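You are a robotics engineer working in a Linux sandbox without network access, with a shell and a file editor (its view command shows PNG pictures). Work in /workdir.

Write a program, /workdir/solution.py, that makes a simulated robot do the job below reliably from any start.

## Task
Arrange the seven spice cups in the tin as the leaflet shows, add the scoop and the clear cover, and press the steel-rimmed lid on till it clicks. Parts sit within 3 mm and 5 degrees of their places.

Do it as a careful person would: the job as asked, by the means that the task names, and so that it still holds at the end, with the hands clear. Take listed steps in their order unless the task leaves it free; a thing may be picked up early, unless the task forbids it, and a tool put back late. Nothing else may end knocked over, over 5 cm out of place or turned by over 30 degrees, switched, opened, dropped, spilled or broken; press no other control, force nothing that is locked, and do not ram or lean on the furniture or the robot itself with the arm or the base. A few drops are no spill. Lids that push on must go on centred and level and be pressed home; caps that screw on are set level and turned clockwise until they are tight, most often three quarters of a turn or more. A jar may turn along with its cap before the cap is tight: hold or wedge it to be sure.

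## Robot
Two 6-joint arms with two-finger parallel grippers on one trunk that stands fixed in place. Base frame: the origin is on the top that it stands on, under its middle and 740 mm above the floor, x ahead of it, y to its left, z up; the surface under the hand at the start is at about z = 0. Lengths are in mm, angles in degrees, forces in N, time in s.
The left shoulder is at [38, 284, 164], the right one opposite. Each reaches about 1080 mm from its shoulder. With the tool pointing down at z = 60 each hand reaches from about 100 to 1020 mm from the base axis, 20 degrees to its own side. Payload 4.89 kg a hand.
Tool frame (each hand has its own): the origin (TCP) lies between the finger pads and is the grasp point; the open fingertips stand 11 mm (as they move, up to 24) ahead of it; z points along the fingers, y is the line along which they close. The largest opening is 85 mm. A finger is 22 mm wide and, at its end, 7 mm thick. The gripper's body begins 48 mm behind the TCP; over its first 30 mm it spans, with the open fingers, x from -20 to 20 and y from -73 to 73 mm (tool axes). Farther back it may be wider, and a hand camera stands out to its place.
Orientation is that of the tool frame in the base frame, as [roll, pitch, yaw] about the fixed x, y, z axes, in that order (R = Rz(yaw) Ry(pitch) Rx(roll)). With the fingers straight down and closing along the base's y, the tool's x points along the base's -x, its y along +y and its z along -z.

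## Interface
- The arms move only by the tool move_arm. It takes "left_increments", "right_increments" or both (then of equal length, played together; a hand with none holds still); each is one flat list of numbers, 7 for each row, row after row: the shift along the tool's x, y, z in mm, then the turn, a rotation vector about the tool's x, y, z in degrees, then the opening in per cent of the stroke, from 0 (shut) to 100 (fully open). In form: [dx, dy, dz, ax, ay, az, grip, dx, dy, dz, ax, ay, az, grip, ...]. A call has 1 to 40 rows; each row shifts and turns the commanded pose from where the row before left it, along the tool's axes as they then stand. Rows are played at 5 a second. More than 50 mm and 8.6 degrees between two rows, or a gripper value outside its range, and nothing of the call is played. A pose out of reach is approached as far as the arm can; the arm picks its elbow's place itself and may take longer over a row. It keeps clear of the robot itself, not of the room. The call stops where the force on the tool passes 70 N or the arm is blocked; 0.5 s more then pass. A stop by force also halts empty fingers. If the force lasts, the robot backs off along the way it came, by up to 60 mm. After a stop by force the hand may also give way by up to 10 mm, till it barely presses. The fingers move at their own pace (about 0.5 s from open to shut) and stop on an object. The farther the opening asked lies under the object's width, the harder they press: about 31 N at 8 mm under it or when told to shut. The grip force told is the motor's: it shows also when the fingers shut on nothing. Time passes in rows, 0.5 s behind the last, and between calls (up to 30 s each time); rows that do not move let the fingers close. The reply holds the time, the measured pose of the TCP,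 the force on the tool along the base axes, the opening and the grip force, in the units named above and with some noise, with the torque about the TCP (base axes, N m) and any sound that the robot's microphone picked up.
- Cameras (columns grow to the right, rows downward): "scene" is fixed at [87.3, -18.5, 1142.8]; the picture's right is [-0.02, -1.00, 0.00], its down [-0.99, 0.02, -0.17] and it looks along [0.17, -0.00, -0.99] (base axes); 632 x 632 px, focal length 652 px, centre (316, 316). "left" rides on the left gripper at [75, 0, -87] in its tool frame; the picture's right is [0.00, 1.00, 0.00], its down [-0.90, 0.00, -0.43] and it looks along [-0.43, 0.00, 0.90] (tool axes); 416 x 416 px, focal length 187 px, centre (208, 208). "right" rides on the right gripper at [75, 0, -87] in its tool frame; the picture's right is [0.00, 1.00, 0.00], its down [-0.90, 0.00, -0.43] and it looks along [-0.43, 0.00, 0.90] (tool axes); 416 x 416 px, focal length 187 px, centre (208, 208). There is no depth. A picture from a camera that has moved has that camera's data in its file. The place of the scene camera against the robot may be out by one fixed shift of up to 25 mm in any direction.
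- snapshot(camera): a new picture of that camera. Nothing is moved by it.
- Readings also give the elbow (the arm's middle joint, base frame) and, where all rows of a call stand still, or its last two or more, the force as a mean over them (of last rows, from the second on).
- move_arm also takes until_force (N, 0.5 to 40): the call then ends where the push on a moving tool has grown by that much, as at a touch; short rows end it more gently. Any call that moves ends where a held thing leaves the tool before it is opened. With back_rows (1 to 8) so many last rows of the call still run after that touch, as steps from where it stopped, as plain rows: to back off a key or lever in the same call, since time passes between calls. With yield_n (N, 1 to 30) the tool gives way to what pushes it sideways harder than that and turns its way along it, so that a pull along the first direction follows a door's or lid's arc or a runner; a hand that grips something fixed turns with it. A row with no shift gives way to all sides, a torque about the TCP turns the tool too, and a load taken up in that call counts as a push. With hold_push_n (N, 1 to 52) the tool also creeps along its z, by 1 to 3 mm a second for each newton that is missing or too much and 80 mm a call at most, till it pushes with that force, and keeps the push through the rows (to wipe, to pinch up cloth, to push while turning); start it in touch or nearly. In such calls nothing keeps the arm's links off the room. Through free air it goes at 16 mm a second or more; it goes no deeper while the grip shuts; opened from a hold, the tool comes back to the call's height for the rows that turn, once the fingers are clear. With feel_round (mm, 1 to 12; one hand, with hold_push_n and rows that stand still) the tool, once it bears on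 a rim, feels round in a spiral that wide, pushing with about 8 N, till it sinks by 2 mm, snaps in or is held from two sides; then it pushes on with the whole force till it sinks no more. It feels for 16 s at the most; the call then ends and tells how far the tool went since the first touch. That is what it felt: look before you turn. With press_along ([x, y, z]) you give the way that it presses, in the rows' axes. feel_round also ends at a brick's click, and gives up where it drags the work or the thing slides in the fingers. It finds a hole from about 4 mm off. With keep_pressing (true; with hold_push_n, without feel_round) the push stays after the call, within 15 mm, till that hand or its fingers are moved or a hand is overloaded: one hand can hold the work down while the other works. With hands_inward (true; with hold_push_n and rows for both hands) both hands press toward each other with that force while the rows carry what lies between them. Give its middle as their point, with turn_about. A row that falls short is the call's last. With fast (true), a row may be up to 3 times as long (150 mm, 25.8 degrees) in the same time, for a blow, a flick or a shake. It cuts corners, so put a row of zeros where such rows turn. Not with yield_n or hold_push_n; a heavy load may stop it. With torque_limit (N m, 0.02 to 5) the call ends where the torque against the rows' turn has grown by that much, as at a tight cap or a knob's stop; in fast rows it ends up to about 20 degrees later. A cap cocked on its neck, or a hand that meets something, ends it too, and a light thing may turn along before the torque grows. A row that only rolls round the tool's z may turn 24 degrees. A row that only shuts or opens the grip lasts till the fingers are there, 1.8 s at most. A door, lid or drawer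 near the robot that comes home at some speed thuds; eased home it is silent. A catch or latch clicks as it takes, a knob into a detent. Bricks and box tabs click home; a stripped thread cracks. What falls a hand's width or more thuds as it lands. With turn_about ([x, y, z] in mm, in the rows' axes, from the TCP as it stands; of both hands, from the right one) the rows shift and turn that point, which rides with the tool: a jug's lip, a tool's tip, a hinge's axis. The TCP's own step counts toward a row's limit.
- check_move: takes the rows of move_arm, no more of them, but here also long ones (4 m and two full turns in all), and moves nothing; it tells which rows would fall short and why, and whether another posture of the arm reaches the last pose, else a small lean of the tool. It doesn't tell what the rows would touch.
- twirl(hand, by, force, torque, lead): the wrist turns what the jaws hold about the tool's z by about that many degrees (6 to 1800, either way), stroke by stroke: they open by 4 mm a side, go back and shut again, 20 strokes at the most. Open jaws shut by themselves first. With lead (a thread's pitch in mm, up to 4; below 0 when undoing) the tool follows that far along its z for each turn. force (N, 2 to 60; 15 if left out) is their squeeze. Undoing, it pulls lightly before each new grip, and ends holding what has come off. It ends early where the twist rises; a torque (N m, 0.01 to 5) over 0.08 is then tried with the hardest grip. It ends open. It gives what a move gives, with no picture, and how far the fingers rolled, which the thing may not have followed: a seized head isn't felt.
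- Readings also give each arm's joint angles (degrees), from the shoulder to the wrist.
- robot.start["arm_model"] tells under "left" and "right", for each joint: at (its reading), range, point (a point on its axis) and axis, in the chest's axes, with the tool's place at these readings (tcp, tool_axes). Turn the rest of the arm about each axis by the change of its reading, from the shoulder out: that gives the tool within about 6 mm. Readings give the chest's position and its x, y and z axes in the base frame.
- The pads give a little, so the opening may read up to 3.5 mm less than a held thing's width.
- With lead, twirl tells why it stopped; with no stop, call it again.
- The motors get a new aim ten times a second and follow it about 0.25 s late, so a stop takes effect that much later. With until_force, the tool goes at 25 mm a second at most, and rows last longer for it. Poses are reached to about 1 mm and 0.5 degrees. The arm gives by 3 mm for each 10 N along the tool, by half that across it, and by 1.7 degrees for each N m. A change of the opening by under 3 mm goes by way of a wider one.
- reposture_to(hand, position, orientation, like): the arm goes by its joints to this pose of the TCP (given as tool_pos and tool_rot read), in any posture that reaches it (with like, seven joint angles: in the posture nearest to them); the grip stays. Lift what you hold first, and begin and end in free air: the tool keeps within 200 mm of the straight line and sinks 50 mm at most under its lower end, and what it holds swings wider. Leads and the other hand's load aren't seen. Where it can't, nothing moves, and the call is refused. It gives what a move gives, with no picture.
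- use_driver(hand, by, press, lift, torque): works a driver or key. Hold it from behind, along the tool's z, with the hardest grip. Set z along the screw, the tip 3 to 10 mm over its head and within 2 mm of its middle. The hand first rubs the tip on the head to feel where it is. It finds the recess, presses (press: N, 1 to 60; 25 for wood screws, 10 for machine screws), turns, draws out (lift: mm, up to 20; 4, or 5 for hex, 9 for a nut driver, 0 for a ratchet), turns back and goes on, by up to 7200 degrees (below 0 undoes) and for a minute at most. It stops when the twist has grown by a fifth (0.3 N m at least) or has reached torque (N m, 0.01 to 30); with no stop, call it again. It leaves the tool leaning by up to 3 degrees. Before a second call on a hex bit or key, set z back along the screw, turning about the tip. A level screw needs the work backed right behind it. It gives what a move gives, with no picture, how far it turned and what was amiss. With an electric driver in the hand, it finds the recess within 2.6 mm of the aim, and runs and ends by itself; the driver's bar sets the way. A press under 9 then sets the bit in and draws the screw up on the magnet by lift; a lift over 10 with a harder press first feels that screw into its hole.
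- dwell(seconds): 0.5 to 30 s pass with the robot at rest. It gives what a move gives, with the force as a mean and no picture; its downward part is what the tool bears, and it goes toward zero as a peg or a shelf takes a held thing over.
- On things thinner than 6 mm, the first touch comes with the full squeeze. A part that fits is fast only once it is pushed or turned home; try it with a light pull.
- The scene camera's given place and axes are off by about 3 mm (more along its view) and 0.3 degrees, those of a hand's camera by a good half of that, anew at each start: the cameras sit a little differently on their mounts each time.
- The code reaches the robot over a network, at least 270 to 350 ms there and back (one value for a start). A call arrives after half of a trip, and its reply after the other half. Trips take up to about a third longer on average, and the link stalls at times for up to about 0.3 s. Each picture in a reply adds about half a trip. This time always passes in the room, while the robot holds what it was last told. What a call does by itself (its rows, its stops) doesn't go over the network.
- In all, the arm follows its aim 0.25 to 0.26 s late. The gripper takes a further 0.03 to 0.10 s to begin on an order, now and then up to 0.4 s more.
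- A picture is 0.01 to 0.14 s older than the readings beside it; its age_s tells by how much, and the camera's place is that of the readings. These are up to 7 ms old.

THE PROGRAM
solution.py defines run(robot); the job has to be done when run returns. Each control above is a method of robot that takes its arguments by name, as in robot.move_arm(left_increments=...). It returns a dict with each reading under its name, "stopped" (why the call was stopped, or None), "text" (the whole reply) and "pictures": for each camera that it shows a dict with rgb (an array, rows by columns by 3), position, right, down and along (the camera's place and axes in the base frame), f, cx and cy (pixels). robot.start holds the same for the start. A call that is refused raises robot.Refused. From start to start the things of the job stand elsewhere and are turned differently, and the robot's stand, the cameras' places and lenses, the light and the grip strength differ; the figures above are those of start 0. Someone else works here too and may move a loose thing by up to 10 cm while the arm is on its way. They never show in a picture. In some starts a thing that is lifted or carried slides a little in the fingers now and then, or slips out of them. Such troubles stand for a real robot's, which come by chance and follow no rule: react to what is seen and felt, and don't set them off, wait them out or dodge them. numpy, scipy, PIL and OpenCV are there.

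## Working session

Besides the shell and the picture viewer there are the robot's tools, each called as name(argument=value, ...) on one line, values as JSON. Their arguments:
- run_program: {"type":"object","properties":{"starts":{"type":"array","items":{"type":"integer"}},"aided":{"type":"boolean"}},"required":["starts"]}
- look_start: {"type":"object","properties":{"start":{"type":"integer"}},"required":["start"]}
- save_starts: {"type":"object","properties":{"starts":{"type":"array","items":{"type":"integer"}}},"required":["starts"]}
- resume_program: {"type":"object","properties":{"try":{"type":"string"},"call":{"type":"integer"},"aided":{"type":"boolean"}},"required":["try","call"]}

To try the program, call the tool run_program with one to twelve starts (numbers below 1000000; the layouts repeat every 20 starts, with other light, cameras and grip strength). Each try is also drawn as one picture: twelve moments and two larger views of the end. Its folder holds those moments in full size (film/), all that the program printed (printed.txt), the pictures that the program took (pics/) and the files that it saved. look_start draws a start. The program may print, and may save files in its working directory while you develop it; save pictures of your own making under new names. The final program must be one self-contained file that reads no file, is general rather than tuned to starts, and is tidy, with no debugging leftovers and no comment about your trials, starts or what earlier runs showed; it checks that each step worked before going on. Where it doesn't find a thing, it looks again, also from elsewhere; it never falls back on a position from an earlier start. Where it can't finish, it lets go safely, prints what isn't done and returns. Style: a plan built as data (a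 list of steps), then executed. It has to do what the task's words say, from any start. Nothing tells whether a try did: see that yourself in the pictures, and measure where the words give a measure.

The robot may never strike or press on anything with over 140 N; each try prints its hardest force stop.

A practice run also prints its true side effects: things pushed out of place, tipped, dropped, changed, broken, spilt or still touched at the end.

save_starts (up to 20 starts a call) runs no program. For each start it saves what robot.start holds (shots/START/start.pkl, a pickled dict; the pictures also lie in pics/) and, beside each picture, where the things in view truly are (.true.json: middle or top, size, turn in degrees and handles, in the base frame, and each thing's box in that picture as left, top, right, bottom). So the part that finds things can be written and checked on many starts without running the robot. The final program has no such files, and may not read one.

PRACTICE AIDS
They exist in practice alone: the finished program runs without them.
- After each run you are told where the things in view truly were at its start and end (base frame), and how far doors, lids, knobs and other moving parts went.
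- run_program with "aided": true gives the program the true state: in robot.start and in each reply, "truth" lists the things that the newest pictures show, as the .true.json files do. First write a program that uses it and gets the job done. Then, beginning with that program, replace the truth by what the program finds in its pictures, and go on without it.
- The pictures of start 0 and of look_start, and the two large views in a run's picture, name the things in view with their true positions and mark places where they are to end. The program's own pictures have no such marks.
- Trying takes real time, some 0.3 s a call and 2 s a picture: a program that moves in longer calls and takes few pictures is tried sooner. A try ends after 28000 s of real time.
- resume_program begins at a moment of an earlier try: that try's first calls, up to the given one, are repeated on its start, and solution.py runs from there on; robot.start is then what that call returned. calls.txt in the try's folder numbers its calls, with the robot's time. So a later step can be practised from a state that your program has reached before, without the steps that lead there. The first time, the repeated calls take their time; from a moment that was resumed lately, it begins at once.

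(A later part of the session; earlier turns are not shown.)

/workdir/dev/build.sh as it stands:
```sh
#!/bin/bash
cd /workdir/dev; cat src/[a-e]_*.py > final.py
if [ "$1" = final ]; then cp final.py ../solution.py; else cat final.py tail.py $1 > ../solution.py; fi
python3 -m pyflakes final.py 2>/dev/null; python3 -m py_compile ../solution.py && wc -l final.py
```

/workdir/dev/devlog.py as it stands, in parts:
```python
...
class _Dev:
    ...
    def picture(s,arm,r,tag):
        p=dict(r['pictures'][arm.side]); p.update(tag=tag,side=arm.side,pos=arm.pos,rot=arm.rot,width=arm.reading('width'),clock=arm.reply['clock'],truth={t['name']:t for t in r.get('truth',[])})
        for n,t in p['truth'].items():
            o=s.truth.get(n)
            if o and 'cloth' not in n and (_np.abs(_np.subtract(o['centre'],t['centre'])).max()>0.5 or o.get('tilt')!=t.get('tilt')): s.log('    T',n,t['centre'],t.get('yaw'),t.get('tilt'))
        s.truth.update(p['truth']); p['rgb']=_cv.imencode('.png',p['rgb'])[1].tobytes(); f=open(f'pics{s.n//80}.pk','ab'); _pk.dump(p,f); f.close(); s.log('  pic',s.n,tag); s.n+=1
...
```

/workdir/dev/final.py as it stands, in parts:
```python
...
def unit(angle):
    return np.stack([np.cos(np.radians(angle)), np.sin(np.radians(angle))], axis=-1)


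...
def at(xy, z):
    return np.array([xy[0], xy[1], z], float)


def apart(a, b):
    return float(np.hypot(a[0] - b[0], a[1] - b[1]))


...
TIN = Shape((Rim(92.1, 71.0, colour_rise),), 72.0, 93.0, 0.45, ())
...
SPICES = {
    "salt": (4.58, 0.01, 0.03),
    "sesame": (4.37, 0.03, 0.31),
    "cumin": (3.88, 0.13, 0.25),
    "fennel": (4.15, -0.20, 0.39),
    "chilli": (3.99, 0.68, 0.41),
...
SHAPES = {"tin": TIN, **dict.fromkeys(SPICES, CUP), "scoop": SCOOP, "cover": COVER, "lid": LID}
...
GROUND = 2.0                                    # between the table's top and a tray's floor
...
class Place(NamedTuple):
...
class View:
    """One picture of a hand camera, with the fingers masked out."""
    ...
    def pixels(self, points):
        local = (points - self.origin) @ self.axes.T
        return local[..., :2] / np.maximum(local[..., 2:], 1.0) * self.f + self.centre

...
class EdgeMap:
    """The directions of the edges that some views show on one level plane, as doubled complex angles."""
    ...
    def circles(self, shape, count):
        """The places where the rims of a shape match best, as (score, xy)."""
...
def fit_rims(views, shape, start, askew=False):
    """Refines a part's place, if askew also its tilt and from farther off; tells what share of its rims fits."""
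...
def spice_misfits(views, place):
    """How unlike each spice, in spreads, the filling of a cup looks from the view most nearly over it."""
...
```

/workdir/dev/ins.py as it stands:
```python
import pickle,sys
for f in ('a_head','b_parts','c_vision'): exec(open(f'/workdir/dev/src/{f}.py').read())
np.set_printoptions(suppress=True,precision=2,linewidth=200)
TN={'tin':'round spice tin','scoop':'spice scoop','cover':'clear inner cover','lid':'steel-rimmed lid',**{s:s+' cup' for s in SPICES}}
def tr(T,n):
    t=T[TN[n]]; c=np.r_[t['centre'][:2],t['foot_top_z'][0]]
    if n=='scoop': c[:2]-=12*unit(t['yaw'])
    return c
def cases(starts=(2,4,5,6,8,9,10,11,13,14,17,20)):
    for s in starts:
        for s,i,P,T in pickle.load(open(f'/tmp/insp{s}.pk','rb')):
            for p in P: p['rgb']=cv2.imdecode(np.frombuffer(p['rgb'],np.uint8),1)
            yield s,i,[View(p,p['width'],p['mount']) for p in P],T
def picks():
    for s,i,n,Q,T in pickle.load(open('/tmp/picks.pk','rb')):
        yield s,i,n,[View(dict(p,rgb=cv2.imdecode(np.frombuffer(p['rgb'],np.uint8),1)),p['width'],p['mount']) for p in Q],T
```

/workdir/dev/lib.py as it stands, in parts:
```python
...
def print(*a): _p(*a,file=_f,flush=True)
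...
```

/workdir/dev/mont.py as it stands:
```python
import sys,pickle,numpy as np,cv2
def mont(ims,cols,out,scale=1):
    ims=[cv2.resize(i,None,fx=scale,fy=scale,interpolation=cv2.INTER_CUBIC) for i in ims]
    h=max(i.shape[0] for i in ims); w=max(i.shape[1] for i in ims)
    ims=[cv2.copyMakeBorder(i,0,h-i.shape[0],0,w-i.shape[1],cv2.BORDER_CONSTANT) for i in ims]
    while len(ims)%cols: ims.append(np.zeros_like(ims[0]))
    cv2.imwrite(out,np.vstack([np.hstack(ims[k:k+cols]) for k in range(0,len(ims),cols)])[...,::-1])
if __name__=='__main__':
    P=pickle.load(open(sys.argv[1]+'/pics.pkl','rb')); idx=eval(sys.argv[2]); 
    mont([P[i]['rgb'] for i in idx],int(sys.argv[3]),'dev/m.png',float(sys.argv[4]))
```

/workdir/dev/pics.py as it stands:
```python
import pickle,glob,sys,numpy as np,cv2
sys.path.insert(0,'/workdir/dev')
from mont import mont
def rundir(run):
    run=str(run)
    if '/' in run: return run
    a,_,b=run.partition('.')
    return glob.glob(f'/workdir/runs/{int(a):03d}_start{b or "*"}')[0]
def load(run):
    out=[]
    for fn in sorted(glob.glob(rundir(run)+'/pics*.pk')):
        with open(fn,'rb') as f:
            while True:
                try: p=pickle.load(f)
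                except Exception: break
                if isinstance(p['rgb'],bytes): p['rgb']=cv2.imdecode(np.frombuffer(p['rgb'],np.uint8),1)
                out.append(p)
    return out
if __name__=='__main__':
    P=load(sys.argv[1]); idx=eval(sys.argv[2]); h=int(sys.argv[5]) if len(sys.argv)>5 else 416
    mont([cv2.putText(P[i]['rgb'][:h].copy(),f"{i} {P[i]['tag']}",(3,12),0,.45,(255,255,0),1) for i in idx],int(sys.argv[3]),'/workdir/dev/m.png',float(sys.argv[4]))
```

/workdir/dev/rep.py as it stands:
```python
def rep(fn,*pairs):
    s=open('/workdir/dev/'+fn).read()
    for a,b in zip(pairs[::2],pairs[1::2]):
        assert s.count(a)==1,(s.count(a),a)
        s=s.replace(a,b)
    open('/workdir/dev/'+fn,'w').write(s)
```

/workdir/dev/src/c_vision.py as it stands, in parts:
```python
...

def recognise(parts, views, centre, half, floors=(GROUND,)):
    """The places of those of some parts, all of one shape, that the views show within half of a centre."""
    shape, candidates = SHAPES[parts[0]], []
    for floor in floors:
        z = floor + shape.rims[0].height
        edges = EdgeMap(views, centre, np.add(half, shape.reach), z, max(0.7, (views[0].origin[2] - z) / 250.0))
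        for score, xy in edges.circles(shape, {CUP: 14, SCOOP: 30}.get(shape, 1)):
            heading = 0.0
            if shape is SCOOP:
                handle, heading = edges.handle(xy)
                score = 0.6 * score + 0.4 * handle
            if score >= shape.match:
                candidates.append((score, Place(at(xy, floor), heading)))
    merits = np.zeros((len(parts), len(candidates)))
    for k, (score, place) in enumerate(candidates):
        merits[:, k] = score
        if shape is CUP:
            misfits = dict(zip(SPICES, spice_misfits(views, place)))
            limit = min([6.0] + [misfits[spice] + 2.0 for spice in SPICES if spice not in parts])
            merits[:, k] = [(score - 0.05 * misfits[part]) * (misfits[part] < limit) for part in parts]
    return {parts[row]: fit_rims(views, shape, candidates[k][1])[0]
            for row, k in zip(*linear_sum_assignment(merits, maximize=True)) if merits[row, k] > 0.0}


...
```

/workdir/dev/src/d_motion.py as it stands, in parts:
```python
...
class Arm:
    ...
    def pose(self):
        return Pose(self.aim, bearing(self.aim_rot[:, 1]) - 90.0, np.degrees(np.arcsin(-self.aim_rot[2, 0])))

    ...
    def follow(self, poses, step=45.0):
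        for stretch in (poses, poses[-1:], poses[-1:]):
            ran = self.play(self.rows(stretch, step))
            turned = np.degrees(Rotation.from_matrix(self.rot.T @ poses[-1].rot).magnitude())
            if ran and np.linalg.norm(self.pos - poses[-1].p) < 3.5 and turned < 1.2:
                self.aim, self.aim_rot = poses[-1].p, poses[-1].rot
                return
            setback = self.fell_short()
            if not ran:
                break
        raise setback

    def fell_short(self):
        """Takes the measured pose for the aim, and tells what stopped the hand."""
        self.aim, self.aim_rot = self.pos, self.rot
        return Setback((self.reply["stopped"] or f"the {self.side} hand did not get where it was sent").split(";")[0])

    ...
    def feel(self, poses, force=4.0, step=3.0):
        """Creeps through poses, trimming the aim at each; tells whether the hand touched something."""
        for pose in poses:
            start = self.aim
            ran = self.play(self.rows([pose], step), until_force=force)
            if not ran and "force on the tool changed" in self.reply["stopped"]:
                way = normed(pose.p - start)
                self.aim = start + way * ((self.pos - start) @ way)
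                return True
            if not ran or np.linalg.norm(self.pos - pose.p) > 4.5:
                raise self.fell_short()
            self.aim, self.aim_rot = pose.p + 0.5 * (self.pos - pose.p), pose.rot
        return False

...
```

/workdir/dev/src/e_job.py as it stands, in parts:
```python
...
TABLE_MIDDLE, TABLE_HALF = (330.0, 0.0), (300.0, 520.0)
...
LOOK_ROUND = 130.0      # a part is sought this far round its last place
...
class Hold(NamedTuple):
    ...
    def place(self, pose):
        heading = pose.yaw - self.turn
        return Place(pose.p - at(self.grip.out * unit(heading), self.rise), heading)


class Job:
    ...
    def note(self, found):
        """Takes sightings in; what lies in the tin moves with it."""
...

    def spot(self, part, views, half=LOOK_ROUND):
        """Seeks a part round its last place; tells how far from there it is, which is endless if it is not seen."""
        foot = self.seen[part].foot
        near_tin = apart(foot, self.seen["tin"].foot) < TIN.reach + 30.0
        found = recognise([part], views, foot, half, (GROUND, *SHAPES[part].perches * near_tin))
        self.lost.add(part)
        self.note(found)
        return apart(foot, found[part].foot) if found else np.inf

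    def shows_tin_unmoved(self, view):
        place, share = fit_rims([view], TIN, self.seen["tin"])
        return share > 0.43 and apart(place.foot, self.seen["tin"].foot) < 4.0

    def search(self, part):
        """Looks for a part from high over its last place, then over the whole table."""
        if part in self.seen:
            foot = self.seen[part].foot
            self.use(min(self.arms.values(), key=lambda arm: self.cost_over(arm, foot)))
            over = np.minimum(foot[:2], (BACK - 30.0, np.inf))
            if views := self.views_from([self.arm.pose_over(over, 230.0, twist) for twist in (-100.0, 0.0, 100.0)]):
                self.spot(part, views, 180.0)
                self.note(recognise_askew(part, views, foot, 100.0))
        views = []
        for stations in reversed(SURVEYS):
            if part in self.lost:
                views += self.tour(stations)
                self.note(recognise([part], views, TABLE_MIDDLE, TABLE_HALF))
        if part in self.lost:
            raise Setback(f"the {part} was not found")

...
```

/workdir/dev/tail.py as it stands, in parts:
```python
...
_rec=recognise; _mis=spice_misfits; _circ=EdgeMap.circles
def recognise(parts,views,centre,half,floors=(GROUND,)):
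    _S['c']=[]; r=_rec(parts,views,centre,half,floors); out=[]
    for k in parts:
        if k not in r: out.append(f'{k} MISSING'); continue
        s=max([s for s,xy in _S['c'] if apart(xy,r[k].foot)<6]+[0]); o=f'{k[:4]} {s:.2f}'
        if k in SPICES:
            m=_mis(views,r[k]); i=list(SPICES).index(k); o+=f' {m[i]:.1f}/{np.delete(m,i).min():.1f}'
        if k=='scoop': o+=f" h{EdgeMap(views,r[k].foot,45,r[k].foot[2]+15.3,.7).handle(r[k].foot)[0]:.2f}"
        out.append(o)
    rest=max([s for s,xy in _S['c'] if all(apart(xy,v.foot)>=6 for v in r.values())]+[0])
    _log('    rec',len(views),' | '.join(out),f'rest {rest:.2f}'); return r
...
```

```bash
cd /workdir/runs; for s in 1 3 5 11 15; do echo "== $s"; grep -B9 -E "^SETBACK (it is not|the tin is|the fingers met|the right)" 025_start$s/log.txt | cut -c1-200 | head -40; done
```

```text
== 1
  m 179.9 r 20  [424.1  95.4 230.4] -216.9 w 0.0 F [-0.8, -0.4, 0.4] 
  pic 23 views_from drop DROP salt
DROP salt at 102 -> d 123 moved 25 z 35.0 tilt 64
    see tin [388.   0.   0.]  err [0. 0. 0.]
  choice right (-90.0, 0.0, 250, np.float64(110.0))
  m 185.0 r 9  [348.9 328.9 136.9] -199.8 w 14.9 F [-0.5, -0.3, 0.4] 
  pic 24 approach pick sesame
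    rec 1 sesa 0.75 2.5/2.7 rest 0.74
    see sesame [449.  265.3   3.5]  err [ 89.  -88.7  -0.5]
SETBACK it is not where it was
== 3
  m 382.3 l 21  [435.4  -1.3 114.4] -245.0 w 0.0 F [0.3, 0.3, 0.4] 
  pic 38 circle_tin calibrate mustard seed
  m 386.9 l 14  [434.1  -1.5 149.4] 25.0 w 0.0 F [0.7, 0.8, 0.1] 
  pic 39 circle_tin calibrate mustard seed
  m 391.4 l 14  [434.9  -0.6 114.1] -65.1 w 0.0 F [0.1, 0.4, 0.3] 
  pic 40 circle_tin calibrate mustard seed
  m 396.0 l 14  [434.9  -1.2 149.5] -155.1 w 0.0 F [1.0, 0.3, 0.3] 
  pic 41 circle_tin calibrate mustard seed
    rec 1 tin MISSING rest 0.42
SETBACK the tin is not where it was
  m 398.6 l 1  [434.9  -1.2 149.4] -155.0 w 0.0 F [0.0, 0.5, 0.9] 
  m 399.6 l 1  [435.   -1.2 149.5] -155.0 w 0.0 F [-0.3, 1.1, 0.0] 
  choice left (90.0, 0.0, 260, np.float64(-166.5))
  m 403.7 l 8  [435.   -1.2 149.4] -155.0 w 0.0 F [0.8, 0.7, -0.2] 
  pic 42 circle_tin calibrate turmeric
    rec 1 tin MISSING rest 0.42
SETBACK the tin is not where it was
  m 405.9 l 1  [435.   -1.2 149.4] -155.0 w 0.0 F [0.2, 0.9, -0.6] 
  m 407.0 l 1  [435.   -1.2 149.5] -155.0 w 0.0 F [-0.6, 0.7, -0.7] 
  choice left (0.0, 0.0, np.float64(41.5), np.float64(-90.0))
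  m 410.8 l 8  [435.   -1.2 149.5] -155.0 w 0.0 F [0.3, 0.4, -0.6] 
  pic 43 circle_tin calibrate scoop
    rec 1 tin MISSING rest 0.42
SETBACK the tin is not where it was
== 5
  m 235.0 l 19  [360.8 428.4 135.9] 0.2 w 14.8 F [1.1, 0.3, 0.4] 
  pic 32 approach pick sesame
    rec 1 sesa 0.71 1.3/5.2 rest 0.78
    see sesame [359.1 404.5   4.5]  err [-0.9  0.5  0.5]
  m 239.0 l 9 {'until_force': 4.0} [375.5 429.7  95.4] 0.2 w 14.8 F [1.2, -0.3, -0.1] 
    T sesame cup [351.0, 355.0, 25.0] 92.0 0
  pic 33 approach pick sesame
    rec 1 sesa 0.72 2.0/5.0 rest 0.77
    see sesame [349.9 355.4   5.4]  err [-1.1  0.4  1.4]
SETBACK it is not where it was
== 11
    rec 1 scoo 0.63 h0.71 rest 0.43
    see scoop [522.7  -3.4   0.3] 118.5 err [-1.1  0.1  0.3]
  m 471.0 r 10 {'until_force': 4.0} [530.9 -20.9  63.5] -61.6 w 18.1 F [-0.1, 0.3, -0.3] 
  pic 49 approach pick scoop
    rec 1 scoo 0.65 h0.64 rest 0.35
    see scoop [522.4  -3.1   0.5] 118.5 err [-1.4  0.4  0.5]
    see scoop [522.4  -3.    1. ] 118.5 err [-1.4  0.4  1. ]
  m 476.5 r 14 {'until_force': 4.0} [510.6  16.2  63. ] -61.6 w 18.1 F [0.5, -0.3, -0.5] 
  m 478.9 r 7 {'until_force': 4.0} [511.9  16.4  48.1] -61.6 w 18.1 F [0.5, -0.2, 1.3] stopped in row 7 (right hand): TOUCH's lin
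SETBACK the fingers met something on the way down
== 15
  pic 51 views_from drop DROP scoop
DROP scoop at 178 -> d 103 moved 88 z 8.0 tilt 90
    see tin [423.  12.   0.]  err [0. 0. 0.]
  choice right (0.0, 0.0, 10, np.float64(30.0))
  m 634.7 r 23  [ 298.4 -240.5  115.9] 10.4 w 40.1 F [0.1, -1.2, 0.8] 
  pic 52 approach pick cover
    rec 1 cove 0.70 rest 0.00
    see cover [ 296.7 -240.6    3.2]  err [-0.3 -0.6 -0.8]
  m 638.7 r 10 {'until_force': 4.0} [ 317.6 -237.4   75.1] 10.6 w 40.1 F [-0.3, 0.3, -0.9] 
SETBACK the right hand did not get where it was sent
```

```bash
cd /workdir/dev; python3 - <<'E'
from pics import *
ims=[]
for run,idx in (('25.1',[24]),('25.3',[38,41]),('25.11',[48,49]),('25.15',[52])):
    P=load(run)
    for i in idx: ims.append(cv2.putText(P[i]['rgb'].copy(),f"{run} {i} {P[i]['tag']}",(3,12),0,.45,(255,255,0),1))
mont(ims,3,'m.png',1.0)
E
grep -n "low share" ../runs/025_*/log.txt | wc -l; grep -n "rec 1 tin" ../runs/025_*/log.txt | cut -c1-100; grep -A3 "pic 52" ../runs/025_start15/log.txt; grep -c . ../runs/025_start15/calls.txt; ls ../runs/025_start15
```

```text
58
../runs/025_start0/log.txt:35:    rec 1 tin 0.57 rest 0.00
../runs/025_start13/log.txt:35:    rec 1 tin 0.62 rest 0.00
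../runs/025_start15/log.txt:32:    rec 1 tin 0.63 rest 0.00
../runs/025_start15/log.txt:37:    rec 1 tin 0.60 rest 0.00
../runs/025_start15/log.txt:41:    rec 1 tin 0.65 rest 0.00
../runs/025_start15/log.txt:45:    rec 1 tin 0.63 rest 0.00
../runs/025_start3/log.txt:220:    rec 1 tin MISSING rest 0.42
../runs/025_start3/log.txt:227:    rec 1 tin MISSING rest 0.42
../runs/025_start3/log.txt:234:    rec 1 tin MISSING rest 0.42
../runs/025_start5/log.txt:35:    rec 1 tin 0.62 rest 0.00
  pic 52 approach pick cover
    rec 1 cove 0.70 rest 0.00
    see cover [ 296.7 -240.6    3.2]  err [-0.3 -0.6 -0.8]
  m 638.7 r 10 {'until_force': 4.0} [ 317.6 -237.4   75.1] 10.6 w 40.1 F [-0.3, 0.3, -0.9] 
381
calls.txt
film
film.png
log.txt
pics
pics0.pk
printed.txt
solution.py
```

View /workdir/dev/m.png

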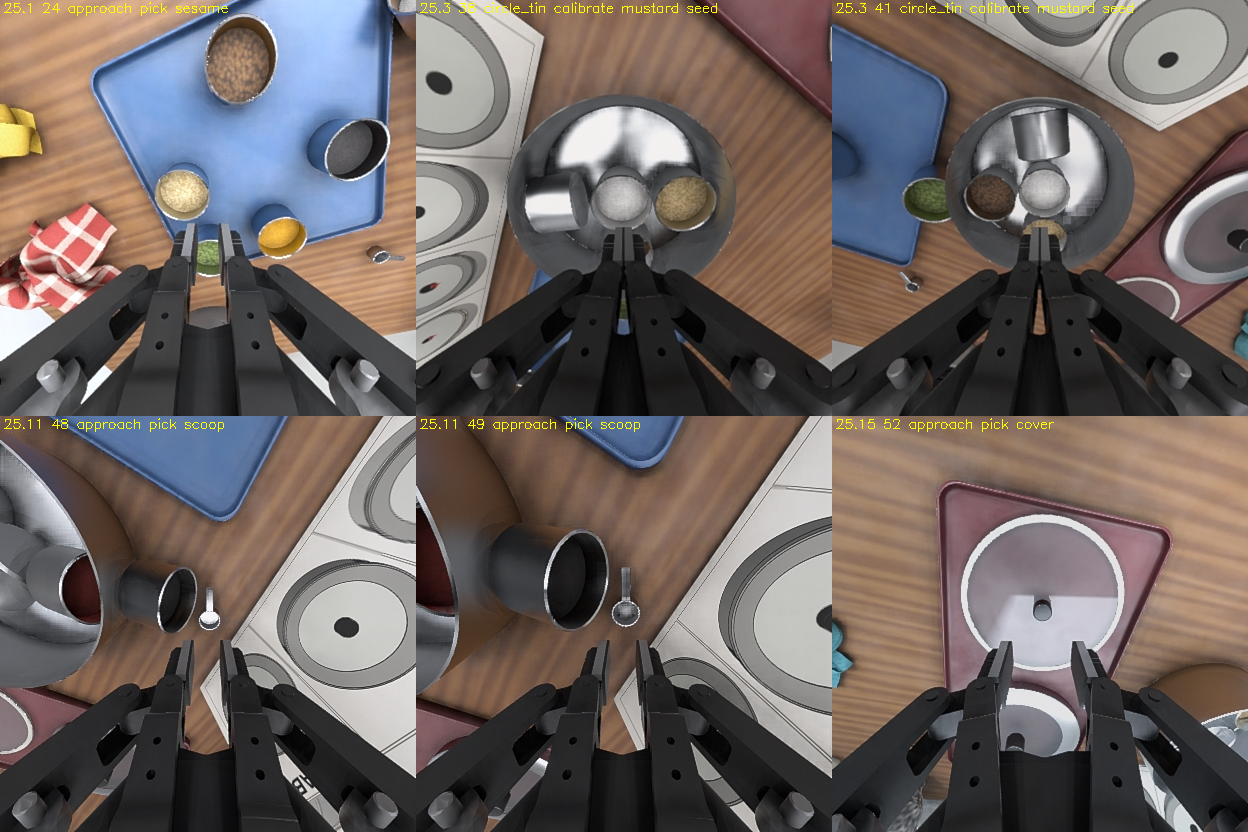

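```bash
cd /workdir/dev; cat > mkdrops.py <<'E'
from pics import *
import pickle,itertools
out=[]
for s in (0,1,3,5,7,8,10,11,12,13,15,18):
    P=load(f'25.{s}'); T={}
    groups=[]
    for i,p in enumerate(P):
        T={**T,**p['truth']}; p['T']=T; p['i']=i
    for tag,g in itertools.groupby(P,key=lambda p:p['tag']):
        g=list(g)
        if 'DROP' in tag:
            Q=[dict(p,rgb=cv2.imencode('.png',p['rgb'])[1].tobytes(),truth=None,T=None) for p in g]
            out.append((s,g[0]['i'],tag.split('DROP ')[1],Q,g[-1]['T']))
pickle.dump(out,open('/tmp/drops.pk','wb'))
print(len(out))
E
python3 mkdrops.py; cat >> ins.py <<'E'
def drops():
    for s,i,n,Q,T in pickle.load(open('/tmp/drops.pk','rb')):
        yield s,i,n,[View(dict(p,rgb=cv2.imdecode(np.frombuffer(p['rgb'],np.uint8),1)),p['width'],p['mount']) for p in Q],T
E
python3 - <<'E'
exec(open('/workdir/dev/ins.py').read())
for k,(s,i,n,V,T) in enumerate(drops()):
    t=T[TN[n]]
    if k==0: print(t)
    print(k,s,n[:5],len(V),'d',round(apart(t['centre'],T[TN['tin']]['centre'])),'z',t['centre'][2],'t',t['tilt'],end=' | ' if k%3<2 else '\n')
E
```

```text
73
{'name': 'cumin cup', 'centre': [336.0, -40.0, 33.0], 'size': [58.0, 58.0, 42.0], 'yaw': 8.0, 'tilt': 90, 'foot_top_z': [-2.0, 68.0]}
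0 0 cumin 3 d 48 z 33.0 t 90 | 1 0 fenne 3 d 69 z 89.0 t 14 | 2 0 turme 3 d 56 z 66.0 t 52
3 0 scoop 3 d 4 z 36.0 t 0 | 4 0 lid 3 d 164 z 59.0 t 21 | 5 1 salt 3 d 123 z 35.0 t 64
6 1 chill 3 d 29 z 25.0 t 0 | 7 1 turme 3 d 61 z 67.0 t 7 | 8 1 scoop 3 d 225 z 8.0 t 90
9 1 lid 3 d 39 z 94.0 t 2 | 10 3 cumin 3 d 57 z 25.0 t 0 | 11 3 fenne 3 d 126 z 29.0 t 21
12 3 chill 3 d 61 z 33.0 t 90 | 13 3 lid 3 d 131 z 64.0 t 22 | 14 5 salt 3 d 154 z 29.0 t 90
15 5 cumin 3 d 53 z 33.0 t 90 | 16 5 fenne 3 d 72 z 88.0 t 22 | 17 5 chill 3 d 128 z 29.0 t 90
18 5 musta 3 d 62 z 33.0 t 90 | 19 5 turme 3 d 59 z 33.0 t 87 | 20 5 scoop 3 d 262 z 8.0 t 90
21 5 cover 3 d 168 z 49.0 t 24 | 22 5 lid 3 d 130 z 65.0 t 22 | 23 7 salt 3 d 60 z 25.0 t 0
24 7 fenne 3 d 139 z 29.0 t 90 | 25 7 musta 3 d 61 z 78.0 t 35 | 26 7 turme 3 d 41 z 33.0 t 90
27 7 scoop 3 d 60 z 36.0 t 0 | 28 7 cover 3 d 64 z 83.0 t 0 | 29 7 lid 3 d 119 z 70.0 t 31
30 8 salt 3 d 122 z 40.0 t 69 | 31 8 sesam 3 d 51 z 25.0 t 0 | 32 8 turme 3 d 46 z 67.0 t 52
33 8 scoop 3 d 107 z 22.0 t 90 | 34 8 lid 3 d 137 z 62.0 t 23 | 35 10 fenne 3 d 58 z 33.0 t 89
36 10 chill 3 d 64 z 33.0 t 90 | 37 10 turme 3 d 66 z 80.0 t 46 | 38 10 scoop 3 d 115 z 8.0 t 0
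39 10 cover 3 d 184 z 23.0 t 6 | 40 10 lid 3 d 148 z 63.0 t 21 | 41 11 salt 3 d 19 z 33.0 t 90
42 11 fenne 3 d 212 z 33.0 t 90 | 43 11 chill 3 d 56 z 70.0 t 31 | 44 11 musta 3 d 122 z 34.0 t 65
45 11 turme 3 d 56 z 67.0 t 51 | 46 11 cover 3 d 175 z 48.0 t 23 | 47 11 lid 3 d 80 z 81.0 t 13
48 12 salt 3 d 123 z 21.0 t 0 | 49 12 sesam 3 d 43 z 25.0 t 0 | 50 12 cumin 3 d 31 z 25.0 t 0
51 12 musta 3 d 38 z 33.0 t 90 | 52 12 scoop 3 d 33 z 44.0 t 93 | 53 12 cover 3 d 169 z 49.0 t 25
54 12 lid 3 d 126 z 77.0 t 12 | 55 13 salt 3 d 55 z 25.0 t 0 | 56 13 sesam 3 d 51 z 25.0 t 0
57 13 fenne 3 d 125 z 33.0 t 14 | 58 13 chill 3 d 49 z 66.0 t 52 | 59 13 scoop 3 d 81 z 12.0 t 90
60 13 cover 3 d 65 z 83.0 t 0 | 61 13 lid 3 d 137 z 61.0 t 24 | 62 15 sesam 3 d 60 z 25.0 t 0
63 15 fenne 3 d 158 z 30.0 t 12 | 64 15 scoop 3 d 103 z 8.0 t 90 | 65 15 lid 3 d 38 z 87.0 t 8
66 18 salt 3 d 47 z 33.0 t 90 | 67 18 cumin 3 d 55 z 33.0 t 90 | 68 18 fenne 3 d 117 z 41.0 t 81
69 18 musta 3 d 71 z 88.0 t 20 | 70 18 scoop 3 d 71 z 25.0 t 44 | 71 18 cover 3 d 181 z 20.0 t 4
72 18 lid 3 d 158 z 61.0 t 21 | 
```

```bash
cd /workdir/dev; cat > /tmp/a.py <<'E'
exec(open('/workdir/dev/ins.py').read())
from pics import load
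import glob
rows=[]
for d in sorted(glob.glob('/workdir/runs/02[05]_*')):
    P=load(d); T={}
    for i,p in enumerate(P):
        T.update(p['truth'])
        if not p['tag'].startswith(('approach','pick','look_at')): continue
        v=View(p,p['width'],p['mount'])
        for k,n in enumerate(SPICES):
            if TN[n] not in p['truth'] or p['truth'][TN[n]]['tilt']: continue
            f=tr(T,n)
            if apart(f,p['pos'])>130 or apart(f,tr(T,'tin'))<93: continue
            m=spice_misfits([v],Place(f))
            if m[0]==99: continue
            rows.append((m[k]-np.delete(m,k).min(),m[k],d[-11:],i,n,list(SPICES)[np.argsort(np.where(np.arange(7)==k,99,m))[0]],round(apart(f,p['pos']))))
rows.sort(reverse=True); print(len(rows))
for r in rows[:25]: print(np.round(r[:2],1),*r[2:])
print(np.percentile([r[1] for r in rows],[50,90,99]))
E
cd /workdir/dev; PYTHONPATH=. python3 /tmp/a.py
```

```text
Traceback (most recent call last):
  File "/tmp/a.py", line 1, in <module>
    exec(open('/workdir/dev/ins.py').read())
    ~~~~^^^^^^^^^^^^^^^^^^^^^^^^^^^^^^^^^^^^
  File "<string>", line 2, in <module>
  File "<string>", line 10, in <module>
ModuleNotFoundError: No module named 'cv2'
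```

```bash
cd /workdir/dev; sed -i '1a sys.path.insert(0,"/workdir/dev")' ins.py; python3 /tmp/a.py
```

```text
565
[1.1 5.2] 020_start14 73 turmeric sesame 36
[0.1 2.7] /025_start1 24 cumin sesame 119
[-0.8  2.2] 020_start17 38 cumin sesame 36
[-0.8  2.3] 020_start17 37 cumin sesame 39
[-0.9  2.3] 020_start17 23 cumin sesame 125
[-1.  2.] 025_start15 34 cumin sesame 25
[-1.3  1.6] /020_start5 53 cumin sesame 36
[-1.4  2.1] 025_start10 23 cumin sesame 27
[-1.4  1.8] /025_start1 26 cumin sesame 31
[-1.4  1.9] 020_start14 37 cumin sesame 36
[-1.6  2.1] 020_start14 66 mustard seed cumin 35
[-1.7  2.5] /025_start1 27 sesame salt 70
[-1.8  2.6] /025_start1 24 sesame salt 27
[-1.8  1.7] 020_start17 24 cumin sesame 126
[-1.8  2.5] 020_start14 31 sesame salt 34
[-1.9  1.3] /025_start5 35 cumin sesame 32
[-1.9  1.5] 025_start15 35 cumin sesame 31
[-1.9  1.5] /025_start1 25 cumin sesame 28
[-1.9  4.2] /025_start1 36 turmeric sesame 25
[-1.9  1.7] /025_start0 19 cumin sesame 110
[-2.   1.7] /020_start2 33 cumin sesame 36
[-2.   2.9] 020_start14 67 mustard seed cumin 34
[-2.  2.] 025_start12 46 mustard seed salt 25
[-2.   2.3] /025_start1 28 sesame salt 60
[-2.   4.8] 020_start17 30 turmeric sesame 78
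[1.09 2.   3.55]
```

```bash
cd /workdir/dev; cat > /tmp/a.py <<'E'
exec(open('/workdir/dev/ins.py').read())
from pics import load
import glob
rng=np.random.default_rng(0)
R={}
for d in sorted(glob.glob('/workdir/runs/02[05]_*')):
    P=load(d); T={}
    for i,p in enumerate(P):
        T.update(p['truth'])
        tag=p['tag'].split()
        if tag[0]=='last_look' and tag[-1] not in('lid','cover'): key='last'
        elif tag[0]=='circle_tin': key=tag[1]
        else: continue
        if key=='inspect' and rng.random()<.7: continue
        v=View(p,p['width'],p['mount']); f=tr(T,'tin')
        pl,sh=fit_rims([v],TIN,Place(f))
        g=f+at(rng.uniform(30,100)*unit(rng.uniform(0,360)),0)
        pl2,sh2=fit_rims([v],TIN,Place(g))
        e=EdgeMap([v],g,130+93,73,max(.7,(v.origin[2]-73)/250)).circles(TIN,2)
        R.setdefault(key,[]).append((sh,apart(pl.foot,f),sh2,e[0][0],apart(e[0][1],f),e[1][0]))
for k,r in R.items():
    r=np.array(r); print(k,len(r)); print(np.percentile(r,[0,1,5,50,95,99,100],axis=0))
E
time python3 /tmp/a.py
```

```text
calibrate 180
[[  0.57   0.04   0.1    0.37   0.15   0.15]
 [  0.58   0.22   0.12   0.42   0.26   0.16]
 [  0.63   0.59   0.15   0.45   0.56   0.19]
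 [  0.71   1.84   0.23   0.58   2.08   0.28]
 [  0.78   3.63   0.3    0.64   5.31   0.39]
 [  0.79   4.26   0.33   0.65 207.97   0.41]
 [  0.87   4.28   0.39   0.66 208.09   0.41]]
inspect 268
[[0.61 0.05 0.13 0.54 0.06 0.16]
 [0.64 0.23 0.14 0.56 0.19 0.16]
 [0.66 0.34 0.16 0.57 0.35 0.19]
 [0.75 0.89 0.23 0.6  0.93 0.28]
 [0.78 1.36 0.33 0.64 1.54 0.37]
 [0.79 1.51 0.35 0.66 1.77 0.42]
 [0.88 1.86 0.38 0.67 2.09 0.43]]
last 126
[[0.52 0.16 0.   0.39 0.07 0.16]
 [0.53 0.22 0.06 0.39 0.22 0.17]
 [0.54 0.39 0.11 0.41 0.39 0.2 ]
 [0.66 0.97 0.21 0.49 1.07 0.27]
 [0.74 1.58 0.31 0.61 1.82 0.38]
 [0.76 1.8  0.34 0.62 2.27 0.47]
 [0.77 1.89 0.38 0.62 2.38 0.49]]
real	5m51.916s
user	5m27.431s
sys	0m28.416s
```

```bash
cd /workdir/dev; python3 - <<'E'
exec(open('/workdir/dev/ins.py').read())
from mont import mont
ims=[]
for k,(s,i,n,V,T) in enumerate(drops()):
    if k not in (0,2,5,12,14,24,25,35,42,58,8,52): continue
    t=T[TN[n]]
    for v in V:
        u=v.pixels(np.array(t['centre'])).astype(int); h=48
        im=cv2.copyMakeBorder(v.picture['rgb'],100,100,100,100,0)[u[1]+100-h:u[1]+100+h,u[0]+100-h:u[0]+100+h]
        im=cv2.resize(im,None,fx=2,fy=2,interpolation=cv2.INTER_CUBIC)
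        ims.append(cv2.putText(im,f"{k} {n} {t['tilt']}",(3,12),0,.45,(255,255,0),1))
mont(ims,6,'m.png',1)
E
```

```text
(no output)
```

View /workdir/dev/m.png

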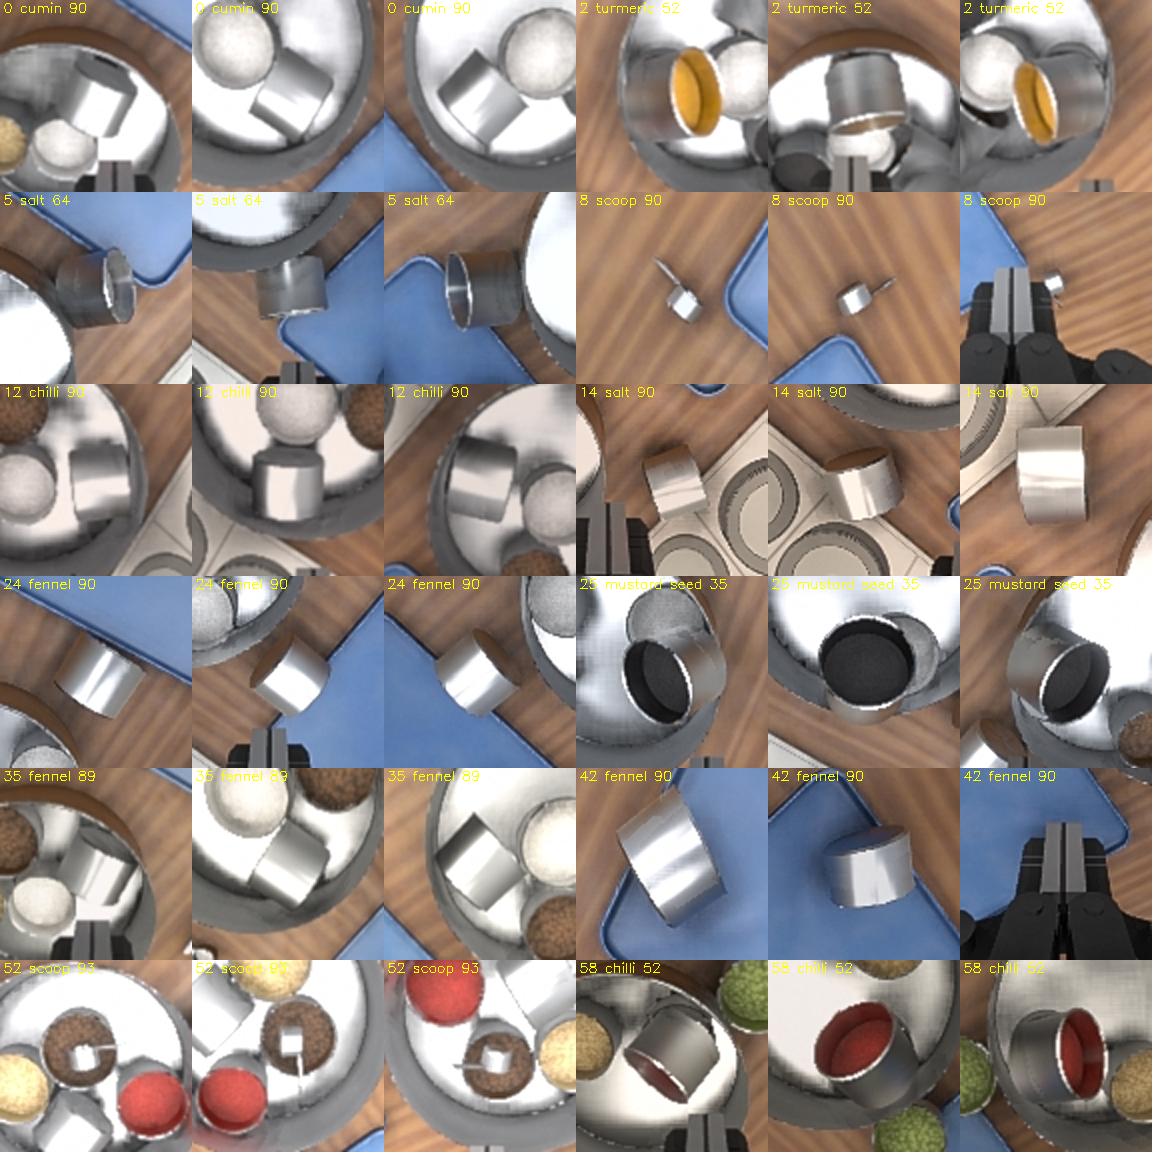

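```bash
cd /workdir/dev; python3 - <<'E'
from rep import rep
rep('src/c_vision.py','''def recognise(parts, views, centre, half, floors=(GROUND,)):
    """The places of those of some parts, all of one shape, that the views show within half of a centre."""''',
'''def recognise(parts, views, centre, half, floors=(GROUND,), taken=()):
    """The places of those of some parts, all of one shape, that the views show within half of a centre."""''',
'''            if score >= shape.match:''','''            if score >= shape.match and all(np.linalg.norm(at(xy, floor) - foot) > 12.0 for foot in taken):''')
rep('src/e_job.py','''        found = recognise([part], views, foot, half, (GROUND, *SHAPES[part].perches * near_tin))
        self.lost.add(part)
''','''        self.lost.add(part)
        found = recognise([part], views, foot, half, (GROUND, *SHAPES[part].perches * near_tin), self.likes_of(part))
''',
'''    def spot(self, part, views, half=LOOK_ROUND):''','''    def likes_of(self, part):
        """Where the other parts of its shape are known to stand."""
        return [place.foot for name, place in self.seen.items()
                if SHAPES[name] is SHAPES[part] and name != part and name not in self.lost]

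    def spot(self, part, views, half=LOOK_ROUND):''',
'''self.note(recognise([part], views, TABLE_MIDDLE, TABLE_HALF))''','''self.note(recognise([part], views, TABLE_MIDDLE, TABLE_HALF, taken=self.likes_of(part)))''',
'''return share > 0.43 and apart(place.foot, self.seen["tin"].foot) < 4.0''','''return share > 0.45 and apart(place.foot, self.seen["tin"].foot) < (4.0 if self.arm.calibrated else 8.0)''')
rep('src/d_motion.py','''                self.aim, self.aim_rot = poses[-1].p, poses[-1].rot
                return
''','''                return self.arrived(poses[-1])
''',
'''    def fell_short(self):''','''    def arrived(self, pose):
        """Takes a pose for the aim, trimmed by half of what the hand is off, so that errors do not add up."""
        self.aim, self.aim_rot = pose.p + 0.5 * (self.pos - pose.p), pose.rot

    def fell_short(self):''',
'''            self.aim, self.aim_rot = pose.p + 0.5 * (self.pos - pose.p), pose.rot
        return False''','''            self.arrived(pose)
        return False''',
'''Creeps through poses, trimming the aim at each; tells''','''Creeps through poses; tells''')
rep('tail.py','''def recognise(parts,views,centre,half,floors=(GROUND,)):
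    _S['c']=[]; r=_rec(parts,views,centre,half,floors)''','''def recognise(parts,views,centre,half,floors=(GROUND,),taken=()):
    _S['c']=[]; r=_rec(parts,views,centre,half,floors,taken)''')
E
./build.sh; grep "^  m" ../runs/025_start15/log.txt | sed -n '20,50p' | cut -c1-120
```

```text
1069 final.py
  m 91.0 r 14  [419.8  12.2 114.9] -172.8 w 0.0 F [-0.9, -0.4, 0.1] 
  mount right [-0.67, 1.0, 2.94, 0.07, 0.26, 0.01]
  m 116.4 r 8  [425.3  10.4 149.6] -188.3 w 0.0 F [-0.3, 0.5, -1.2] 
  m 120.9 r 14  [425.7  10.5 149.6] 81.6 w 0.0 F [-0.5, -0.5, 0.7] 
  m 125.3 r 14  [425.6  10.6 149.2] -8.2 w 0.0 F [0.2, -0.7, 0.1] 
  m 129.8 r 14  [425.5   9.9 150. ] -98.5 w 0.0 F [-0.6, 0.1, -0.4] 
  m 137.9 r 26  [477.8 177.  135. ] 49.7 w 14.7 F [-0.1, -0.1, 0.3] 
  m 141.7 r 9 {'until_force': 4.0} [487.4 189.6  95.3] 49.6 w 14.7 F [-0.3, -0.2, 0.7] 
  m 144.7 r 6 {'until_force': 4.0} [476.4 178.8  94.9] 49.6 w 14.7 F [0.8, 0.5, 0.3] 
  m 146.9 r 7 {'until_force': 4.0} [476.1 177.8  74.3] 49.6 w 14.7 F [-0.4, 0.0, 0.7] 
  m 149.0 r 6 {'until_force': 4.0} [474.8 178.4  57.1] 49.6 w 14.7 F [-0.7, -0.4, 0.6] 
  m 150.6 r 3  [474.8 178.4  57.1] 50.1 w 4.9 F [-1.3, 0.7, 0.2] 
  m 152.4 r 5  [474.6 178.   77.3] 50.1 w 4.9 F [0.0, 0.7, -0.8] 
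  m 154.4 r 6  [474.5 178.2 139.8] 50.1 w 4.9 F [0.0, 0.0, -1.3] 
  m 157.9 r 12  [434.8 -11.3 139.6] 29.7 w 4.9 F [0.1, 0.4, -0.3] 
  m 159.0 r 1 {'until_force': 3.0} [434.6 -11.2 138.1] 29.8 w 4.9 F [0.5, 0.2, 0.2] 
  m 162.4 r 13 {'until_force': 3.0} [434.7 -11.4 107.6] 29.7 w 4.9 F [-0.3, 0.1, -1.7] 
  m 164.8 r 8 {'until_force': 3.0} [434.1 -11.6  87.7] 29.7 w 4.9 F [1.4, -0.4, -1.6] 
  m 167.0 r 7 {'until_force': 3.0} [435.8 -11.2  71.8] 29.8 w 4.9 F [-0.2, -0.2, -0.6] 
  m 168.8 r 5 {'until_force': 3.0} [435.8 -11.2  61.7] 29.8 w 4.9 F [-1.0, -0.2, -0.3] 
  m 170.3 r 5 {'until_force': 3.0} [436.1 -11.2  57. ] 29.7 w 4.9 F [-0.2, 0.4, -0.2] stopped in row 3 (right hand): TOU
  m 171.7 r 3  [435.1 -11.5  57.1] 29.7 w 4.9 F [-0.2, 0.6, 0.3] 
  m 173.1 r 3  [435.1 -11.5  57.1] 29.7 w 7.8 F [0.5, -0.6, -0.3] 
  m 174.9 r 5  [435.2 -11.3  76.8] 29.7 w 7.8 F [-0.2, -0.8, 0.4] 
  m 177.1 r 7  [434.5 -11.5 149.1] 29.7 w 7.8 F [0.8, -0.9, -1.1] 
  m 184.6 r 32  [ -65.9 -147.8  690.1] 89.9 w 7.8 F [-1.2, -0.9, -0.2] 
  m 190.4 l 25  [379.4 104.3 301.3] -28.1 w 0.0 F [0.0, -0.1, -0.6] 
  m 196.7 l 21  [421.4  14.2 115.3] -245.1 w 0.0 F [0.1, -0.3, 0.7] 
  m 201.2 l 14  [422.2  15.4 151.3] 25.0 w 0.0 F [-0.8, 0.3, -0.1] 
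  m 202.4 l 1  [421.9  11.7 150. ] 25.0 w 0.0 F [-0.5, -0.1, 0.0] 
  m 206.8 l 14  [421.6  11.7 112.7] -64.9 w 0.0 F [0.5, 0.3, 0.6] 
```

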